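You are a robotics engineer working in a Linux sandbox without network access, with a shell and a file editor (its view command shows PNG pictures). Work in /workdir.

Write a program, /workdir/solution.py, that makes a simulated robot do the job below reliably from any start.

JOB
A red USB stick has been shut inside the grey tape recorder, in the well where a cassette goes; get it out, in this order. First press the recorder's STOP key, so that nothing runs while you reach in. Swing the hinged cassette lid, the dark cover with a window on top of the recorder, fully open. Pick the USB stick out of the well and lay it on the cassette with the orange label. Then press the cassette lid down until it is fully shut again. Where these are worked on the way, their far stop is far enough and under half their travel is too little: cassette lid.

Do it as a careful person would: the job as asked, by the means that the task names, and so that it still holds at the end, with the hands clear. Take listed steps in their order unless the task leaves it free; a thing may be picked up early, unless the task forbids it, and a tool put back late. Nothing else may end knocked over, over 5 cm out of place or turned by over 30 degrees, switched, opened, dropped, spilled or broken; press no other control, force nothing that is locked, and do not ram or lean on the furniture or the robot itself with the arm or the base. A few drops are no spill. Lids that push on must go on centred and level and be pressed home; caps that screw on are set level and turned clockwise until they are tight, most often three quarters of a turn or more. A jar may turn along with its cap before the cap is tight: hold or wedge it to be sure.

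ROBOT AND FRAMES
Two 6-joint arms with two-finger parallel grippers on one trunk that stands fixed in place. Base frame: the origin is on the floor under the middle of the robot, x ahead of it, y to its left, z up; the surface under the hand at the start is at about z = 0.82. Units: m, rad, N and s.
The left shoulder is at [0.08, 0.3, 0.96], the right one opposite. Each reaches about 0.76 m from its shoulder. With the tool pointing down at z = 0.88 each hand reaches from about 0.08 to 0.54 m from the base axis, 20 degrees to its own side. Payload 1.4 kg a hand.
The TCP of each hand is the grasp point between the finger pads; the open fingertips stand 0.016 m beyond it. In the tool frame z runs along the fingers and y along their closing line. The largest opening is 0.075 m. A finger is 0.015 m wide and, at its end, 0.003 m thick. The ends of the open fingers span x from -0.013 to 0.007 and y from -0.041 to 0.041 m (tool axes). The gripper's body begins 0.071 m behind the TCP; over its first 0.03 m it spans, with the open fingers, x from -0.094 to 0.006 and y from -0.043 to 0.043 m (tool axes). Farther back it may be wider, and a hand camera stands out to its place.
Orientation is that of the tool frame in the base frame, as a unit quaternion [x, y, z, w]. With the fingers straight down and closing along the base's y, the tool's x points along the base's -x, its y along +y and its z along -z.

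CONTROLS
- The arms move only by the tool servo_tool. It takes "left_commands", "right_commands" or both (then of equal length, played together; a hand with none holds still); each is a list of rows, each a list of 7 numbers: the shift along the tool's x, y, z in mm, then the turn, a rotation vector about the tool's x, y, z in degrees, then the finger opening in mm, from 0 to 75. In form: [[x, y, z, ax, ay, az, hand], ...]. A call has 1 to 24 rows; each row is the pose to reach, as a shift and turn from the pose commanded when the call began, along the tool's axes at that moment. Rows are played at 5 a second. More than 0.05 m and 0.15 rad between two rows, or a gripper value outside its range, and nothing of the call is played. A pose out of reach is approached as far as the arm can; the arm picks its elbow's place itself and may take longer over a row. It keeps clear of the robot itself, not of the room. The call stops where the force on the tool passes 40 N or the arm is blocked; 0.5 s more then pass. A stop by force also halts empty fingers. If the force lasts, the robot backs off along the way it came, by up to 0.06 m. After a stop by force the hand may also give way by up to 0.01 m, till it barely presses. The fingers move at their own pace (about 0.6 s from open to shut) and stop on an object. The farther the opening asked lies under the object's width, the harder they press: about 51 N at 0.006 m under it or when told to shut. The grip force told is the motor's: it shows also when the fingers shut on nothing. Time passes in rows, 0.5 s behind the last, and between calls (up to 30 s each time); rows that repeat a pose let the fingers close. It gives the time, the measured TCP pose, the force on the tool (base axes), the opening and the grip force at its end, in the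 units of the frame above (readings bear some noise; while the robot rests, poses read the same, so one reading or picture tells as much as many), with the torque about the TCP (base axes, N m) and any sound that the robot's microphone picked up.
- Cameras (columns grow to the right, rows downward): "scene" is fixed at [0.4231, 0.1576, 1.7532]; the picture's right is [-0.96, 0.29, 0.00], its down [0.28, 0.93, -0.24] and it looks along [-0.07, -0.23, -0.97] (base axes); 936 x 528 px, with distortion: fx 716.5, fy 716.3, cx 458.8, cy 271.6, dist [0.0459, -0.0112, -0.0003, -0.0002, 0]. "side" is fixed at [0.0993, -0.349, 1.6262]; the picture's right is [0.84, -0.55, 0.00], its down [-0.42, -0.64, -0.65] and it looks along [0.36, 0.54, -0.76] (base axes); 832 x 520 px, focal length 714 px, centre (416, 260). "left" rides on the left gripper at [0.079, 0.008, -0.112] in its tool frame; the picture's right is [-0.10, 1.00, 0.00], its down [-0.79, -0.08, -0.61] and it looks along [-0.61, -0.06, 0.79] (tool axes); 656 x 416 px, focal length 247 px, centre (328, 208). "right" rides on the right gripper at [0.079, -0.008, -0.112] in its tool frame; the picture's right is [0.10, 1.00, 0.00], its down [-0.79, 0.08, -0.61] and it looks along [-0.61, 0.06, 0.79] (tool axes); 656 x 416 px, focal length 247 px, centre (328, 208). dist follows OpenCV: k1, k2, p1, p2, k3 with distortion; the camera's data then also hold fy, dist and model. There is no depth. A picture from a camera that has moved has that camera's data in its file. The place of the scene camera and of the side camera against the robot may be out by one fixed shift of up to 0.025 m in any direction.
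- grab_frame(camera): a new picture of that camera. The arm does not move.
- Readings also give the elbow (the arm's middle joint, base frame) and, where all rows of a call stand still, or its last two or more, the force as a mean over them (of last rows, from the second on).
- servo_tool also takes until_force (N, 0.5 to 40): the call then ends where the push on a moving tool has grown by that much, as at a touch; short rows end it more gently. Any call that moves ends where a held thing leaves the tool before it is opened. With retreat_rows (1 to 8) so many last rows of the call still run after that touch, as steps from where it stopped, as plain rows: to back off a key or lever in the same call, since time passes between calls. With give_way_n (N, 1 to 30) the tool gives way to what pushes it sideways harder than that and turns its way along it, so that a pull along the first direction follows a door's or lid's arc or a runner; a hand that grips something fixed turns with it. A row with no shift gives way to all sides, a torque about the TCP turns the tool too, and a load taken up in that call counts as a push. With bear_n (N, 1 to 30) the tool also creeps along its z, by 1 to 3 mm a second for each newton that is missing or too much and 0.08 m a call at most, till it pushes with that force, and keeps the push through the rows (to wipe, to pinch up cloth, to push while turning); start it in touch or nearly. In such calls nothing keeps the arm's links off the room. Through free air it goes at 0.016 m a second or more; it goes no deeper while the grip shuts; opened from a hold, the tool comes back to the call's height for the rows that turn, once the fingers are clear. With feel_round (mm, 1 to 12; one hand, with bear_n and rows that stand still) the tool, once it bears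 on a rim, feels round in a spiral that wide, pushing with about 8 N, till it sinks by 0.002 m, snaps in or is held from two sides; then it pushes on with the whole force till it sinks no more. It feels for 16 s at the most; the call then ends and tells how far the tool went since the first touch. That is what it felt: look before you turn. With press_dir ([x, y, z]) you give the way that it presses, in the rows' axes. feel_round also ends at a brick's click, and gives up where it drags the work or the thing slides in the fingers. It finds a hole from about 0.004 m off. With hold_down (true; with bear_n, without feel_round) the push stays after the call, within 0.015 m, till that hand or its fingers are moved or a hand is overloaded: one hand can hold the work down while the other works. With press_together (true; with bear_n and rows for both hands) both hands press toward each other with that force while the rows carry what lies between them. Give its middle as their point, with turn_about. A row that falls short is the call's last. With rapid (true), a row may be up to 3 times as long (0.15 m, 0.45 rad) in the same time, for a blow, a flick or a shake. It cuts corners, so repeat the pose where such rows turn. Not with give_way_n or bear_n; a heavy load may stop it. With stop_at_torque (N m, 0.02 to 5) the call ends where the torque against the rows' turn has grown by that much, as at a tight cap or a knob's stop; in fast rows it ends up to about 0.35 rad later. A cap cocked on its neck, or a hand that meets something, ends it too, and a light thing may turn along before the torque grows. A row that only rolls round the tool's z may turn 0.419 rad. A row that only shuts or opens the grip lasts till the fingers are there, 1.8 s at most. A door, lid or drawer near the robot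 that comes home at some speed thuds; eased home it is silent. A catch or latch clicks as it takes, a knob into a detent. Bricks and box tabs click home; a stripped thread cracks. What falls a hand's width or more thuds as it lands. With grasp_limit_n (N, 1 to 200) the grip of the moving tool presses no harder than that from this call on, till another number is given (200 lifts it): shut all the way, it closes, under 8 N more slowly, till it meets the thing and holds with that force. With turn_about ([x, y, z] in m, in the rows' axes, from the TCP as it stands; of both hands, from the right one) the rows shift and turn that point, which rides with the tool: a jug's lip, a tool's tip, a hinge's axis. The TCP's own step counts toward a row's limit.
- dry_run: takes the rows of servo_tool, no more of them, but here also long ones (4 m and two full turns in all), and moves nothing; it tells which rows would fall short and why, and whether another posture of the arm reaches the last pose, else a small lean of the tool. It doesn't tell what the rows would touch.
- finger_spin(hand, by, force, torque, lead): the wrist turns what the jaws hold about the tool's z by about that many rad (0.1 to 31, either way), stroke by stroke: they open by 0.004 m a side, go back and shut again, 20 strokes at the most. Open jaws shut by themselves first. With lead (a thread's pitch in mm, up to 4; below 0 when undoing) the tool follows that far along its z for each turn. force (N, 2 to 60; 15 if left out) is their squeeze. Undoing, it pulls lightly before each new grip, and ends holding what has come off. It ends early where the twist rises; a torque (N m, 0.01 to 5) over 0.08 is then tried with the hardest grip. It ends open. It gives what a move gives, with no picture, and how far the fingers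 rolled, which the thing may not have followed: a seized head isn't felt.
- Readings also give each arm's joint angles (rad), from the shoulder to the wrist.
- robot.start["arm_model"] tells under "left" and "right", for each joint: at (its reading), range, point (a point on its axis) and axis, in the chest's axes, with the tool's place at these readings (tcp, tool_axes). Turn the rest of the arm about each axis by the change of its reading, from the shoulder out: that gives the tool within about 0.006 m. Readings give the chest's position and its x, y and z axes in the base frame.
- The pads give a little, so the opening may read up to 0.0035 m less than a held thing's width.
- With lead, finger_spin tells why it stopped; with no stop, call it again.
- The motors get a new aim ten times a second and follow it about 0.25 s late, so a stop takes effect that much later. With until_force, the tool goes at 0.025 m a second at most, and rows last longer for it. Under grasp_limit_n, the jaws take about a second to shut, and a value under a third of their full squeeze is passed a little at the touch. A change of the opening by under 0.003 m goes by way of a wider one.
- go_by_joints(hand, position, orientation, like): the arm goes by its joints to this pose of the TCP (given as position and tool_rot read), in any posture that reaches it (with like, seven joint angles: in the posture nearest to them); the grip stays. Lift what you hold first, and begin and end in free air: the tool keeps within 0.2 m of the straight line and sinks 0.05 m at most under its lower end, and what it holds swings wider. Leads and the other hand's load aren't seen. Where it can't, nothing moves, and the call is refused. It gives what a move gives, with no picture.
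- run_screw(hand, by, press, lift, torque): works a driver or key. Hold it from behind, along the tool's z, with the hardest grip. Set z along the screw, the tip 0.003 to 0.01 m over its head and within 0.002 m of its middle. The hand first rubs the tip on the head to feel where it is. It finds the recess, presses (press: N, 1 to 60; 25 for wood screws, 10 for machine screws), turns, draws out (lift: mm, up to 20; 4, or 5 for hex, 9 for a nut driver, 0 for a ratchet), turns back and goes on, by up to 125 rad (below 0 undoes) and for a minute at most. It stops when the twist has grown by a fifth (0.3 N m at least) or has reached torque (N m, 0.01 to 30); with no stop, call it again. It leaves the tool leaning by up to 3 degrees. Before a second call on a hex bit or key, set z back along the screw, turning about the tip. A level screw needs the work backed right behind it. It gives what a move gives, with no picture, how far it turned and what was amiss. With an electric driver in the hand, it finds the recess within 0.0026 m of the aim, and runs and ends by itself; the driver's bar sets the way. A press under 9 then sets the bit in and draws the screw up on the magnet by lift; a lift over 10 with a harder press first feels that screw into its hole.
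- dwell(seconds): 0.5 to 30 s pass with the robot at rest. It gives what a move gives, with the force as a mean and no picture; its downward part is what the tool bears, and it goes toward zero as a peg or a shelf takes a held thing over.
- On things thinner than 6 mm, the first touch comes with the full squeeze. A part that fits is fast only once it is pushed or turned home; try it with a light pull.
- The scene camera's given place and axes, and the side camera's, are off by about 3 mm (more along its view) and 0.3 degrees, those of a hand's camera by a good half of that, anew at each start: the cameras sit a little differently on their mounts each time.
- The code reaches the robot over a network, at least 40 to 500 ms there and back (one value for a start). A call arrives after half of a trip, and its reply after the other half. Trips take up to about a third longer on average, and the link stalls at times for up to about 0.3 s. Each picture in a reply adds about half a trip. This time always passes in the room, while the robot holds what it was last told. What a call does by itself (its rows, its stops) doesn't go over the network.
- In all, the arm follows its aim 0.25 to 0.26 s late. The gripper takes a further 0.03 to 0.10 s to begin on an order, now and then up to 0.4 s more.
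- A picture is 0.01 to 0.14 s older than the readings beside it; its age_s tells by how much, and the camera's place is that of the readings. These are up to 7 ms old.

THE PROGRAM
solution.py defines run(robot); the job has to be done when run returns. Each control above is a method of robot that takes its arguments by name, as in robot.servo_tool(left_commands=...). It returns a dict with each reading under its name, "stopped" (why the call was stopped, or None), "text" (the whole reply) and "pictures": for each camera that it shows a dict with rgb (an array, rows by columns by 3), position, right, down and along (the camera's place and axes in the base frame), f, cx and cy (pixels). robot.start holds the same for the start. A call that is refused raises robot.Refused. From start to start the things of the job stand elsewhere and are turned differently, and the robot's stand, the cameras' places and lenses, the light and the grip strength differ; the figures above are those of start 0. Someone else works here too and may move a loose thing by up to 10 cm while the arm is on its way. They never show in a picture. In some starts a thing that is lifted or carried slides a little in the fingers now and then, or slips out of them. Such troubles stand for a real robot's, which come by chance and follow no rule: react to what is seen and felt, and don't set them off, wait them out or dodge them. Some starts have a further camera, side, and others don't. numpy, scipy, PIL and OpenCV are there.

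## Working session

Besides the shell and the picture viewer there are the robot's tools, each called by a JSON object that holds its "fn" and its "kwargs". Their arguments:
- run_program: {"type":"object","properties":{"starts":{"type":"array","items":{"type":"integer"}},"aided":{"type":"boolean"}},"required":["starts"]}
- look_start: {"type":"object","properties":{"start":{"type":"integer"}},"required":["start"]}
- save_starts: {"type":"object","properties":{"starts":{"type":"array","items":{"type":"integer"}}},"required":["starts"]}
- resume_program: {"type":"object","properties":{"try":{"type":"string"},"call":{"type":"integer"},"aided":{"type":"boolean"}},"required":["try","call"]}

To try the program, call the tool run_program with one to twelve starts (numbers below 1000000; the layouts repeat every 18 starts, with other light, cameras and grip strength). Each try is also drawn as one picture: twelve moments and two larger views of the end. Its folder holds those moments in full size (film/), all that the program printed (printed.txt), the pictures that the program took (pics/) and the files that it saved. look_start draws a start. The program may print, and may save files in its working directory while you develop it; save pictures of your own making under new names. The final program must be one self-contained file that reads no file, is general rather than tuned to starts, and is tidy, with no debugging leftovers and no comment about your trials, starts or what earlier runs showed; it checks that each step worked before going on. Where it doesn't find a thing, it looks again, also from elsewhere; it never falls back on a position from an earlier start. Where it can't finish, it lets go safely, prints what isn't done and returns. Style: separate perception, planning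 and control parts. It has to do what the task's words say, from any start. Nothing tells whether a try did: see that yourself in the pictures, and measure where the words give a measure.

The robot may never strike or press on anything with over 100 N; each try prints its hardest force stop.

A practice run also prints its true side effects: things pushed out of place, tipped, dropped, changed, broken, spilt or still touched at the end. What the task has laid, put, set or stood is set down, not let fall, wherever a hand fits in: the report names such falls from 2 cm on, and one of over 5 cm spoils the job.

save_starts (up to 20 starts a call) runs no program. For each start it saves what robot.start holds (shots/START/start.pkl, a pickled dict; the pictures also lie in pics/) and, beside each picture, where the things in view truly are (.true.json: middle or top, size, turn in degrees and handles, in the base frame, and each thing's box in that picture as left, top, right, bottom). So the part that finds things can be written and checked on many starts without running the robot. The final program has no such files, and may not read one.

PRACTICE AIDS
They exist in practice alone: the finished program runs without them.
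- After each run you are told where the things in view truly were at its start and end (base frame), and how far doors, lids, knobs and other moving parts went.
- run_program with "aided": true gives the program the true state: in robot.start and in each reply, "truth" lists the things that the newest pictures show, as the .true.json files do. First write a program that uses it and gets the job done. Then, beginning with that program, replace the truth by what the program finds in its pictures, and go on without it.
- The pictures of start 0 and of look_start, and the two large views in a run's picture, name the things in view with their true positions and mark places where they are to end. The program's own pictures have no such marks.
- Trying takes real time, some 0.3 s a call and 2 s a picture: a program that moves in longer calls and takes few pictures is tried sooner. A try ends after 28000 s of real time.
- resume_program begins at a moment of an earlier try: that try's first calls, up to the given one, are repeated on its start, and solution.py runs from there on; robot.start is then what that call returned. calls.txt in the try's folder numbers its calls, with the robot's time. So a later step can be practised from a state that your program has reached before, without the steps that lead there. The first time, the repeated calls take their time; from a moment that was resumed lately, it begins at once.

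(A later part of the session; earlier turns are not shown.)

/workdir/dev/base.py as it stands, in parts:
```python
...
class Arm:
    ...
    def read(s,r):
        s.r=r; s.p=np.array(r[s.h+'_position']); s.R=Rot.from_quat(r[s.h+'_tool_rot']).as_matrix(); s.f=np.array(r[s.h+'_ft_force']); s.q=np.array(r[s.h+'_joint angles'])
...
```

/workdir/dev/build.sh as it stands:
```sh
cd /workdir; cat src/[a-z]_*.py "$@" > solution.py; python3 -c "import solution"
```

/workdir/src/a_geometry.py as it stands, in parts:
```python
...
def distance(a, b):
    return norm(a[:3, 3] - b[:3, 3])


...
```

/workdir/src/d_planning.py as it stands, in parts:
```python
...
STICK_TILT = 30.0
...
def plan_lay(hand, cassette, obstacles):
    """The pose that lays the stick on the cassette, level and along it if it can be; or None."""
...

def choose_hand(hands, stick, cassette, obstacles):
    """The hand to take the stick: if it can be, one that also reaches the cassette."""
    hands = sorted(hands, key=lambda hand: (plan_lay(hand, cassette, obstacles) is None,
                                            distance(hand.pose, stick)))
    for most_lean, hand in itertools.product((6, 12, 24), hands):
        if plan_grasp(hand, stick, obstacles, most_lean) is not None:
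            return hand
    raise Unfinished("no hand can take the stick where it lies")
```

View /workdir/runs/008_start52/film.png

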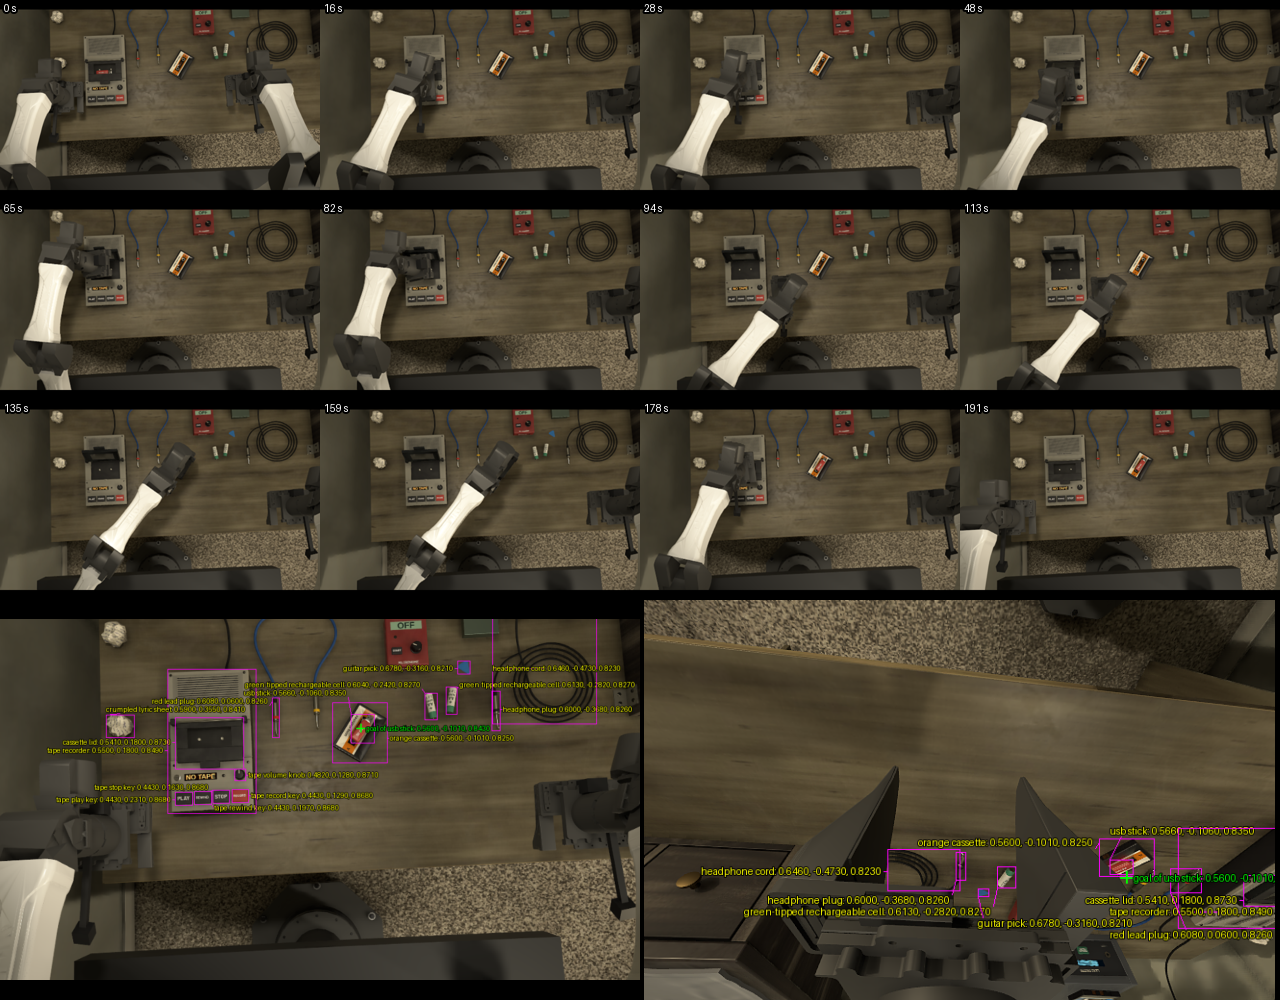

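```bash
cd /workdir && awk '/Done: open the lid/,/Done: lay/' runs/008_start52/log.txt | cut -c1-210
```

```text
Done: open the lid
PIC 9 left 105.0 ('usb', [0.541, 0.185, 0.862], -89.0, 0) ('tap', [0.55, 0.18, 0.849], -90.0, 0) ('ora', [0.566, -0.106, 0.825], -34.0, 0)
find_recorder ('[551.  176.8 865. ] 0', 0.83, 463)
anchor ('[551.1 176.7 865. ] 0', -3.7, '[ 1.4  1.8 -0.2]')
find_cassette ('[ 565.9 -107.4  830.1] -34', 0.81, 378)
find_sticks ['[541.8 187.7 857.3] 90']
plan_lay None
plan_lay ('[ 566.6 -108.4  829.5]', 'tilt 30', 'head -24', 'lean 0')
plan_grasp None
plan_grasp ('[541.8 179.7 857.3]', 'tilt 30', 'head -91', 'lean 2')
plan_grasp ('[541.8 179.7 857.3]', 'tilt 30', 'head -91', 'lean 2')
plan_route 1
  l 65.0 13 [541.2 179.2 910.8] lag [-0.8 -0.7  3.5] f [-12.1   0.1  -2.4] q [0.91, 1.27] op 32.0 0.1  
settle [-0.8 -0.7  3.5]
PIC 10 left 105.0 ('usb', [0.541, 0.185, 0.862], -89.0, 0) ('tap', [0.55, 0.18, 0.849], -90.0, 0) ('ora', [0.566, -0.106, 0.825], -34.0, 0)
find_recorder ('[553.6 180.7 865.8] 1', 0.84, 389)
anchor ('[552.7 180.1 865. ] 0', -4.4, '[ 1.   2.6 -1. ]')
find_cassette None
find_sticks ['[542.4 192.2 857.3] 92']
plan_grasp ('[542.8 182.2 857.3]', 'tilt 30', 'head -89', 'lean 2')
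plan_route 1
  l 67.0 1 [539.9 180.4 872.2] lag [ -2.4  -1.8 -10.1] f [ 6.4 -1.4  1.1] q [1.07, 1.11] op 32.0 0.0  
  l 68.2 2 [542.6 181.7 881.7] lag [-1.8 -1.9 -8.7] f [-0.3  0.1 -1.6] q [1.03, 1.13] op 32.0 0.0  
settle [ 0.2 -0.4 -0.6]
PIC 11 left 105.0 ('usb', [0.541, 0.185, 0.862], -89.0, 0) ('tap', [0.55, 0.18, 0.849], -90.0, 0) ('ora', [0.566, -0.106, 0.825], -34.0, 0)
find_recorder ('[553.4 181.3 866.3] 0', 0.72, 355)
anchor ('[553.2 181.2 865. ] 0', -5.6, '[ 1.   2.9 -1.4]')
find_cassette None
find_sticks ['[542.7 193.6 857.3] 92']
plan_grasp ('[543.1 183.6 857.3]', 'tilt 30', 'head -89', 'lean 2')
  l 70.3 2 [541.9 181.8 869.6] lag [-1.  -1.8 -5.7] f [12.2 -1.1  0.8] q [1.1, 1.08] op 32.0 0.0  
  l 71.3 1 [540.7 183.3 869.3] lag [-2.9 -1.8 -8.1] f [ 0.3 -0.2 -2.2] q [1.1, 1.08] op 32.0 0.0  
  l 72.2 1 [544.8 183.1 876.8] lag [-0.6 -2.2 -3. ] f [-3.  -1.  -1.2] q [1.08, 1.09] op 32.0 0.1  
  l 73.2 1 [543.2 184.2 872.1] lag [-0.7 -1.5 -4.1] f [ 6.7 -1.2  0. ] q [1.09, 1.08] op 32.0 0.0  
settle [ 0.3  0.7 -0.2]
  l 74.2 1 [543.4 183.7 869. ] lag [-0.2 -1.4 -2.6] f [4.8 0.4 2.1] q [1.1, 1.06] op 32.0 0.2  
  l 75.2 1 [541.7 184.2 865.2] lag [-1.5 -0.8 -4.2] f [ 5.7 -0.5  1.1] q [1.12, 1.05] op 32.0 0.0  
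settle [-1.2  0.7 -1.1]
  l 76.1 1 [542.8 184.  864.6] lag [-1.  -0.7 -2.8] f [ 5.6 -0.8  0.4] q [1.12, 1.04] op 32.0 0.0  
  l 77.1 1 [543.4 184.1 863.3] lag [-0.5 -0.4 -2.1] f [ 4.8 -0.8  0.7] q [1.13, 1.04] op 32.0 0.0  
  l 78.0 1 [543.5 183.5 861.9] lag [-0.2 -0.7 -1.5] f [11.3 -1.5  0.8] q [1.13, 1.03] op 32.0 0.0  
  l 79.0 1 [543.1 184.1 858.8] lag [-0.4 -0.1 -2.6] f [ 5.8  0.1 -0.1] q [1.14, 1.02] op 32.0 0.0  
  l 80.0 1 [543.9 183.5 858.6] lag [ 0.4 -0.4 -0.8] f [ 8.1 -0.2  0.6] q [1.15, 1.02] op 32.0 0.2  
  l 80.9 1 [543.8 183.3 858.2] lag [ 0.7 -0.6  0.8] f [ 6.1 -0.3  1.8] q [1.16, 1.0] op 32.0 0.5  
  l 81.9 1 [543.7 183.4 857.8] lag [ 1.  -0.7  2.4] f [ 7.6 -0.8  3.4] q [1.16, 1.0] op 32.2 0.1  
  l 82.8 1 [543.8 183.6 857.8] lag [ 1.4 -0.5  4.4] f [ 8.1 -0.5  3.1] q [1.16, 1.0] op 32.2 0.1  
  l 83.7 1 [543.9 183.7 857.5] lag [ 1.7 -0.4  6.1] f [ 8.1 -0.5  6.6] q [1.16, 1.0] op 32.2 0.2  
  l 84.7 1 [543.8 183.4 857.7] lag [ 2.  -0.5  8.2] f [8.6 0.  6.2] q [1.17, 1.0] op 32.2 0.2  
touch_down (True, '[ 0.6 -0.   0.3]')
  l 85.7 1 [543.7 183.3 857.9] lag [ 1.9 -0.6  5.4] f [ 6.2 -0.6  3.6] q [1.17, 1.0] op 32.2 0.3  
  l 87.4 1 [542.2 182.8 857.3] lag [ 0.5 -1.2  4.9] f [ 4.2 -0.2  2. ] q [1.18, 0.99] op 17.3 21.4  
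set_grip 17.3
  l 89.3 6 [542.9 182.6 892.1] lag [ 0.7 -0.2 -3.2] f [-4.3  0.4 -1.5] q [1.04, 1.13] op 17.3 21.7  
plan_lay None
plan_relay ('[453.2  32.4 820. ]', 'tilt 30', 'head 0', 'lean 0')
plan_route 2
  l 93.8 16 [454.7  31.7 864.7] lag [ 1.4 -0.5  6.6] f [ 2.8 -0.7  2. ] q [1.6, 0.54] op 17.3 21.3  
settle [ 1.4 -0.5  6.6]
PIC 12 left 105.0 ('usb', [0.456, 0.038, 0.869], 1.0, 3) ('tap', [0.55, 0.18, 0.849], -90.0, 0) ('ora', [0.566, -0.106, 0.825], -34.0, 0)
find_recorder ('[553.1 170.7 858.3] -1', 0.81, 497)
anchor ('[550.  173.6 865. ] 0', -3.6, '[2.1 1.9 0. ]')
  l 95.8 3 [454.5  30.4 848.2] lag [ 1.2 -1.9  6.1] f [ 1.1 -2.3  1.5] q [1.64, 0.47] op 17.3 21.6  
  l 96.9 2 [453.7  32.1 837.1] lag [ 1.4 -1.7  6.3] f [ 0.8 -1.1  2.9] q [1.67, 0.43] op 17.3 21.5  
  l 97.9 1 [454.1  32.3 834.9] lag [ 2.1 -1.7  6.5] f [ 0.  -0.9  2.3] q [1.67, 0.42] op 17.3 20.5  
settle [ 0.8 -0.   0.8]
  l 98.8 1 [453.6  32.9 832.7] lag [ 2.  -1.1  6.3] f [-0.2 -0.3  2.3] q [1.68, 0.41] op 17.3 21.1  
  l 99.8 1 [453.8  32.8 831.4] lag [ 2.3 -0.9  7. ] f [-0.9 -0.3  1.6] q [1.68, 0.41] op 17.3 20.7  
  l 100.7 1 [453.   32.7 827.9] lag [ 1.8 -0.7  5.5] f [-1.1 -0.2  1.6] q [1.69, 0.4] op 17.3 20.8  
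  l 101.7 1 [453.1  32.5 827. ] lag [ 1.7 -0.7  6.6] f [ 1.5 -0.7  2.8] q [1.69, 0.39] op 17.3 21.1  
  l 102.6 1 [453.4  32.2 825.5] lag [ 1.9 -0.9  7.1] f [-0.6 -0.5  1.8] q [1.69, 0.39] op 17.3 21.0  
  l 103.6 1 [453.7  32.3 823.3] lag [ 2.3 -0.9  6.9] f [-1.3 -0.1  1.9] q [1.7, 0.38] op 17.3 20.7  
  l 104.6 1 [453.7  32.1 823.2] lag [ 2.5 -1.1  8.8] f [0.3 0.2 3.3] q [1.7, 0.38] op 17.3 21.1  
  l 105.6 1 [454.  32. 823.] lag [ 2.9 -1.3 10.6] f [ 0.2 -1.   4.7] q [1.7, 0.38] op 17.3 21.1  
  l 106.6 1 [453.4  31.4 822.6] lag [ 2.6 -2.  12.2] f [ 2.1 -2.6  4.2] q [1.7, 0.37] op 17.0 20.0  
touch_down (True, '[-0.  -0.9  2.5]')
  l 107.8 2 [454.6  32.2 822.9] lag [ 3.8 -1.2  4.3] f [ 1.9 -2.8  0.6] q [1.7, 0.37] op 17.0 20.5  
  l 108.7 1 [454.4  31.9 822.9] lag [ 3.6 -1.5  2.3] f [-0.9  1.   0.6] q [1.7, 0.37] op 17.0 20.7  
  l 109.7 1 [453.8  32.1 823.2] lag [ 3.  -1.3  0.6] f [-1.9  1.2 -0.9] q [1.7, 0.38] op 17.0 21.0  
  l 110.8 1 [451.9  33.4 823.3] lag [ 1.3 -0.1  0.8] f [-2.8  2.7 -0.5] q [1.69, 0.39] op 28.1 0.0  
set_grip 28.1
  l 112.6 5 [450.5  34.1 852.1] lag [-1.2  0.5 -9.2] f [ 3.3 -2.8 -1.6] q [1.62, 0.52] op 28.1 0.1  
PIC 13 left 105.0 ('usb', [0.453, 0.038, 0.824], 0.0, 0) ('tap', [0.55, 0.18, 0.849], -90.0, 0) ('ora', [0.566, -0.106, 0.825], -34.0, 0)
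find_recorder ('[550.5 174.7 865.7] 0', 0.78, 415)
anchor ('[550.9 174.4 865. ] 0', -4.1, '[ 2.1  2.  -0.1]')
find_cassette ('[ 565.8 -110.   826.8] -33', 0.75, 357)
find_sticks ['[445.   32.5 820. ] -179']
plan_lay ('[ 559.1 -105.8  829.5]', 'tilt 42', 'head -39', 'lean 0')
plan_lay ('[ 559.1 -105.8  829.5]', 'tilt 30', 'head -24', 'lean 0')
plan_grasp ('[445.   32.5 820. ]', 'tilt 30', 'head 2', 'lean -2')
plan_grasp ('[445.   32.5 820. ]', 'tilt 30', 'head 2', 'lean -2')
plan_route 1
  l 115.1 1 [447.8  32.1 866.6] lag [ 2.7 -0.5 -3.4] f [ 2.  -1.1  0.1] q [1.63, 0.53] op 32.2 0.0  
settle [ 2.7 -0.5 -3.4]
PIC 14 left 105.0 ('usb', [0.453, 0.038, 0.824], 0.0, 0) ('tap', [0.55, 0.18, 0.849], -90.0, 0) ('ora', [0.566, -0.106, 0.825], -34.0, 0)
find_recorder ('[550.6 175.  864.8] 0', 0.79, 444)
anchor ('[550.6 175.  865. ] 0', -4.1, '[ 2.2  2.  -0.1]')
find_cassette ('[ 561.6 -106.8  828. ] -33', 0.68, 327)
find_sticks ['[445.   33.1 820. ] -180']
plan_grasp ('[445.   33.1 820. ]', 'tilt 30', 'head 1', 'lean -2')
plan_route 1
  l 116.8 2 [447.6  31.7 852.2] lag [ 2.3 -1.4  7.1] f [-3.1  2.5  1.5] q [1.69, 0.45] op 32.2 0.1  
settle [ 2.3 -1.4  7.1]
PIC 15 left 105.0 ('usb', [0.453, 0.038, 0.824], 0.0, 0) ('tap', [0.55, 0.18, 0.849], -90.0, 0) ('ora', [0.566, -0.106, 0.825], -34.0, 0)
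find_recorder ('[550.9 175.1 864.6] 0', 0.79, 406)
anchor ('[551.  175.1 865. ] 0', -3.8, '[ 2.1  1.8 -0.1]')
find_cassette ('[ 566.3 -109.3  826.8] -34', 0.73, 346)
find_sticks ['[444.6  33.3 820. ] -179']
plan_grasp ('[444.6  33.3 820. ]', 'tilt 30', 'head 2', 'lean -2')
  l 118.4 1 [446.9  32.5 844.2] lag [ 2.1 -0.7  6.2] f [-1.6  0.5  1.8] q [1.7, 0.44] op 32.2 0.1  
  l 119.5 2 [445.3  33.4 836. ] lag [ 2.2 -0.4  5.3] f [ 1.4 -3.1  2.2] q [1.72, 0.4] op 32.2 0.0  
settle [0.5 0.2 1. ]
  l 120.5 1 [445.4  32.8 830.9] lag [ 2.8 -0.8  5.8] f [0.4 0.3 1.8] q [1.73, 0.39] op 32.2 0.0  
  l 121.5 1 [444.2  34.  828.6] lag [2.1 0.  5.1] f [-0.3 -0.4  2.1] q [1.74, 0.38] op 32.2 0.1  
settle [-0.6  0.8 -0.4]
  l 122.5 1 [444.4  33.  828.2] lag [ 2.  -0.5  6.7] f [-0.4 -0.2  1.7] q [1.74, 0.38] op 32.2 0.0  
  l 123.4 1 [444.5  33.1 825.9] lag [ 2.  -0.6  6.4] f [-0.8  0.6  2.7] q [1.74, 0.37] op 32.2 0.1  
  l 124.4 1 [444.5  33.2 822.9] lag [ 1.9 -0.5  5.4] f [ 2.  -0.8  2.3] q [1.74, 0.36] op 32.2 0.0  
  l 125.4 1 [444.5  33.1 822.1] lag [ 1.7 -0.7  6.6] f [-0.5  0.6  2.2] q [1.74, 0.36] op 32.2 0.7  
  l 126.3 1 [444.5  33.1 822. ] lag [ 1.6 -0.7  8.5] f [ 0.  -0.3  3.4] q [1.74, 0.36] op 32.2 0.3  
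  l 127.2 1 [444.6  33.2 821.7] lag [ 1.6 -0.7 10.2] f [-3.3  3.   4.7] q [1.74, 0.36] op 32.2 0.6  
touch_down (True, '[-0.2 -0.   1.7]')
  l 128.2 1 [444.6  33.3 822. ] lag [ 1.7 -0.6  7.5] f [-3.3  2.   3.4] q [1.74, 0.36] op 32.2 0.2  
  l 130.0 1 [445.   33.9 821.8] lag [ 2.  -0.   7.3] f [-1.5  0.4  1.8] q [1.74, 0.36] op 17.3 21.3  
set_grip 17.3
  l 131.9 6 [444.   35.  851.9] lag [-0.7  0.9 -7.9] f [ 3.8 -3.8 -1.7] q [1.67, 0.49] op 17.3 20.9  
plan_lay ('[ 559.2 -105.   829.5]', 'tilt 42', 'head -39', 'lean 0')
plan_route 1
  l 134.6 8 [ 561.6 -103.2  874.1] lag [2.2 1.8 6.5] f [-9.7  8.  -1.2] q [0.86, 0.48] op 17.3 20.9  
settle [2.2 1.8 6.5]
PIC 16 left 105.0 ('usb', [0.57, -0.102, 0.875], -37.0, 13) ('tap', [0.55, 0.18, 0.849], -90.0, 0) ('ora', [0.566, -0.106, 0.825], -34.0, 0)
find_cassette ('[ 565.4 -113.4  834.3] -34', 0.74, 290)
anchor ('[ 566.  -113.5  829.5] -34', -8.7, '[ 2.   1.2 -0.1]')
  l 136.2 2 [ 568.6 -111.6  857.5] lag [2.4 1.9 5.9] f [-6.3  4.9 -1.1] q [0.73, 0.53] op 17.0 20.6  
  l 137.4 2 [ 566.7 -113.4  848.6] lag [2.4 1.6 8.1] f [ 1.5 -1.5  2.4] q [0.75, 0.51] op 17.0 21.2  
  l 138.3 1 [ 566.9 -113.3  845.7] lag [3.  1.7 9.2] f [ 1.1 -0.8  1.9] q [0.76, 0.5] op 17.0 20.6  
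  l 139.3 1 [ 567.1 -114.2  845. ] lag [ 3.8  1.1 10.2] f [1.2 0.3 2.6] q [0.76, 0.49] op 17.0 21.2  
settle [ 0.9 -0.6  1.4]
  l 140.3 1 [ 565.4 -112.6  838.5] lag [2.7 2.3 5.8] f [ 0.2 -1.8  1.6] q [0.78, 0.48] op 17.0 20.9  
  l 141.2 1 [ 565.3 -113.7  837.8] lag [2.2 1.6 7.1] f [ 2.4 -2.5  1.5] q [0.78, 0.48] op 17.0 21.0  
  l 142.2 1 [ 565.9 -114.1  837.7] lag [2.3 1.1 8.9] f [0.4 0.  2.8] q [0.78, 0.47] op 17.0 21.2  
  l 143.1 1 [ 567.1 -114.3  836.9] lag [ 3.4  0.7 10.1] f [ 0.3 -0.5  2.6] q [0.78, 0.46] op 17.0 20.9  
touch_down (True, '[ 0.9 -0.7  7.3]')
  l 144.6 1 [ 568.5 -115.   836.5] lag [ 4.7 -0.   9.6] f [-0.6  1.2  1.8] q [0.79, 0.45] op 17.5 7.3  
set_grip 17.5
  l 146.2 1 [ 569.7 -116.5  834.8] lag [ 6.9 -2.   9.8] f [ 6.  -5.1  2.4] q [0.81, 0.42] op 17.7 5.0  
  l 147.2 1 [ 569.7 -116.9  833.9] lag [ 8.5 -3.8 10.9] f [ 7.9 -6.   2.7] q [0.84, 0.39] op 17.7 5.3  
  l 148.2 1 [ 570.2 -116.5  833.6] lag [10.5 -4.9 12.5] f [ 7.3 -6.5  1.6] q [0.87, 0.36] op 17.7 5.2  
  l 149.2 1 [ 569.5 -116.5  833.3] lag [11.5 -6.1 14.1] f [11.4 -8.1  1.7] q [0.9, 0.34] op 17.7 5.5  
touch_down (True, '[ 2.8 -2.5  3.3]')
  l 150.3 2 [ 566.3 -113.9  832.9] lag [ 8.5 -3.7  3.7] f [-1.4  1.8 -1.5] q [0.9, 0.36] op 17.7 4.7  
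  l 151.3 1 [ 565.9 -113.4  833.1] lag [ 8.1 -3.2  2. ] f [ 1.7 -0.9 -0.2] q [0.9, 0.37] op 17.7 5.5  
  l 152.2 1 [ 564.5 -112.1  833.1] lag [ 6.8 -2.   0.1] f [ 2.  -1.2 -1. ] q [0.89, 0.38] op 17.7 5.1  
  l 153.2 1 [ 563.1 -110.8  832.8] lag [ 5.5 -0.8 -2.2] f [-4.6  4.6 -1.7] q [0.89, 0.4] op 17.7 4.9  
  l 154.1 1 [ 562.1 -110.3  833.1] lag [ 4.6 -0.3 -3.8] f [-2.4  0.  -1.2] q [0.88, 0.41] op 17.7 5.2  
  l 155.1 1 [ 560.4 -108.8  832.9] lag [ 3.   1.1 -5.9] f [-1.5  2.7 -1.2] q [0.88, 0.42] op 17.7 5.4  
  l 156.0 1 [ 559.3 -108.   833.2] lag [ 2.   1.9 -7.6] f [-2.8  2.8 -1.2] q [0.87, 0.44] op 17.7 5.1  
  l 157.2 1 [ 559.2 -107.9  835.3] lag [ 1.9  1.9 -5.5] f [-2.3  3.2 -1.5] q [0.87, 0.45] op 28.5 0.0  
set_grip 28.5
  l 159.0 5 [ 560.2 -107.4  873.7] lag [1.  0.5 0.4] f [-6.3  5.2 -1.5] q [0.73, 0.59] op 28.5 0.1  
PIC 17 left 105.0 ('usb', [0.566, -0.106, 0.835], -39.0, 0) ('ora', [0.56, -0.101, 0.825], -34.0, 0)
find_recorder None
find_cassette ('[ 561.5 -107.7  829.6] -34', 0.64, 312)
anchor ('[ 561.8 -107.6  829.5] -34', -8.9, '[ 2.   0.9 -0.1]')
find_sticks ['[ 560.9 -107.7  829.5] 140']
Done: lay the stick on the cassette
```

```bash
cd /workdir && python3 - <<'E'
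p='src/d_planning.py'; s=open(p).read()
old=s[s.index('def choose_hand'):s.index('    for most_lean, hand in itertools')]
new='''def choose_hand(hands, stick, cassette, obstacles):
    """The hand to take the stick: if it can be, one that also lays it level on the cassette."""
    def effort(hand):
        lay = plan_lay(hand, cassette, obstacles)
        slant = 90 if lay is None else abs(np.degrees(np.arccos(-lay[2, 2])) - STICK_TILT)
        return 0.1 * slant + distance(hand.pose, stick)

    hands = sorted(hands, key=effort)
'''
open(p,'w').write(s.replace(old,new))
E
bash dev/build.sh dev/logtail.py && echo ok; awk '/Done: open the lid/,/Done: lay/' runs/008_start41/log.txt | cut -c1-170 | tail -42
```

```text
ok
  l 72.9 1 [545.4  85.9 857. ] lag [-0.9 -1.7  6.5] f [-2.3  0.5  0.9] q [0.95, 1.03] op 17.3 22.1  
set_grip 17.3
  l 74.8 6 [543.4  85.2 891.7] lag [-1.9 -0.7 -3.3] f [-9.2  2.5 -4.1] q [0.79, 1.18] op 17.3 21.7  
plan_lay ('[ 428.1 -190.5  829.5]', 'tilt 36', 'head -53', 'lean 0')
plan_route 2
  l 78.7 15 [ 429.1 -190.5  874.2] lag [1.  0.1 6.7] f [ 2.1 -2.1  2.4] q [0.82, 0.66] op 17.3 20.8  
settle [1.  0.1 6.7]
PIC 11 left 105.0 ('usb', [0.425, -0.194, 0.879], -52.0, 10) ('tap', [0.55, 0.08, 0.849], -90.0, 0) ('ora', [0.431, -0.192, 0.825], -58.0, 0)
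find_cassette ('[ 435.1 -187.5  827.3] -59', 0.69, 281)
anchor ('[ 436.3 -190.6  829.5] -59', -1.4, '[-1.5  0.2  1.7]')
  l 80.4 3 [ 434.7 -191.8  859.8] lag [-1.6 -0.9  8.2] f [ 1.  -2.8  1.2] q [0.66, 0.76] op 17.3 21.1  
  l 81.7 3 [ 435.9 -192.3  848.2] lag [-1.7 -2.2  9.6] f [ 0.1 -0.3  2.1] q [0.69, 0.73] op 17.3 20.9  
  l 82.6 1 [ 435.4 -191.1  840.6] lag [-2.5 -2.2  5.7] f [ 0.5 -1.7  1.5] q [0.72, 0.7] op 17.3 21.3  
  l 83.5 1 [ 435.3 -190.8  841.4] lag [-3.2 -2.2  4.2] f [ 0.  -1.5  0.1] q [0.71, 0.71] op 17.3 20.5  
  l 84.4 1 [ 436.4 -189.9  841.5] lag [-2.9 -1.4  2.5] f [-9.7 10.5 -1.6] q [0.71, 0.71] op 17.3 20.6  
settle [ 0.2  0.8 -2.1]
  l 85.3 1 [ 436.4 -190.5  842.2] lag [-2.8 -1.5  5.2] f [-5.8  6.9  0. ] q [0.7, 0.71] op 17.3 21.3  
  l 86.1 1 [ 437.2 -191.4  840.1] lag [-1.9 -2.3  5.1] f [-5.4  6.1 -1.1] q [0.69, 0.71] op 17.3 20.6  
  l 87.1 1 [ 437.  -190.6  836.8] lag [-1.6 -1.9  3.8] f [ 1.1 -2.4  1.5] q [0.71, 0.7] op 17.3 20.7  
  l 88.0 1 [ 437.2 -191.   836.4] lag [-1.1 -2.1  5.4] f [ 2.1 -3.6  1.3] q [0.71, 0.7] op 17.3 20.7  
  l 88.9 1 [ 438.  -191.8  836.6] lag [ 0.1 -2.9  7.6] f [ 5.7 -8.9  2.1] q [0.74, 0.67] op 17.3 21.3  
  l 89.7 1 [ 438.1 -192.3  835.9] lag [ 1.  -3.8  8.8] f [ 4.3 -6.8  4.7] q [0.74, 0.66] op 17.3 21.2  
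touch_down (True, '[ 1.7 -1.4  6.2]')
  l 91.1 1 [ 438.1 -192.9  834.9] lag [ 1.  -4.4  7.8] f [ 4.  -4.9  1.9] q [0.75, 0.66] op 17.6 8.0  
set_grip 17.6
  l 92.0 1 [ 438.2 -193.2  834.1] lag [ 1.9 -5.6  9. ] f [ 7.1 -9.4  2.2] q [0.77, 0.64] op 17.6 8.6  
  l 93.0 1 [ 438.4 -193.1  833.7] lag [ 2.9 -6.6 10.5] f [ 5.3 -6.5  2.2] q [0.79, 0.62] op 17.6 8.2  
  l 93.9 1 [ 438.7 -193.2  832.6] lag [ 4.  -7.7 11.4] f [ 3.3 -7.3  2.6] q [0.81, 0.6] op 17.6 7.5  
  l 94.7 1 [ 438.4 -193.4  832.6] lag [ 4.7 -8.8 13.4] f [ 5.8 -8.1  2.1] q [0.84, 0.58] op 17.6 7.7  
touch_down (True, '[ 1.8 -2.2  2.8]')
  l 95.8 2 [ 438.1 -192.1  833. ] lag [ 4.4 -7.6  4.4] f [-0.7 -0.4  0.1] q [0.83, 0.59] op 17.6 7.5  
  l 96.8 1 [ 437.3 -191.2  832.5] lag [ 3.7 -6.7  1.9] f [-3.4  5.7 -0.1] q [0.83, 0.6] op 17.6 7.5  
  l 97.7 1 [ 436.2 -189.9  833. ] lag [ 2.7 -5.5  0.5] f [-0.2  0.4 -1.2] q [0.83, 0.61] op 17.6 7.7  
  l 98.7 1 [ 435.2 -188.4  833. ] lag [ 1.8 -4.1  0.5] f [-0.5  0.6 -0.8] q [0.82, 0.62] op 28.5 0.2  
set_grip 28.5
  l 100.4 5 [ 435.4 -187.4  868.6] lag [ 0.2  0.9 -2.3] f [-5.4  6.8 -2.7] q [0.66, 0.78] op 28.5 0.1  
PIC 12 left 105.0 ('usb', [0.425, -0.195, 0.835], -52.0, 0) ('tap', [0.55, 0.08, 0.849], -90.0, 0) ('ora', [0.425, -0.192, 0.825], -59.0, 0)
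find_recorder None
find_cassette ('[ 429.7 -184.6  830.8] -60', 0.65, 351)
anchor ('[ 429.6 -183.5  829.5] -60', -2.6, '[-0.3  0.3  1.7]')
find_sticks ['[ 426.6 -183.6  829.5] 126']
Done: lay the stick on the cassette
```

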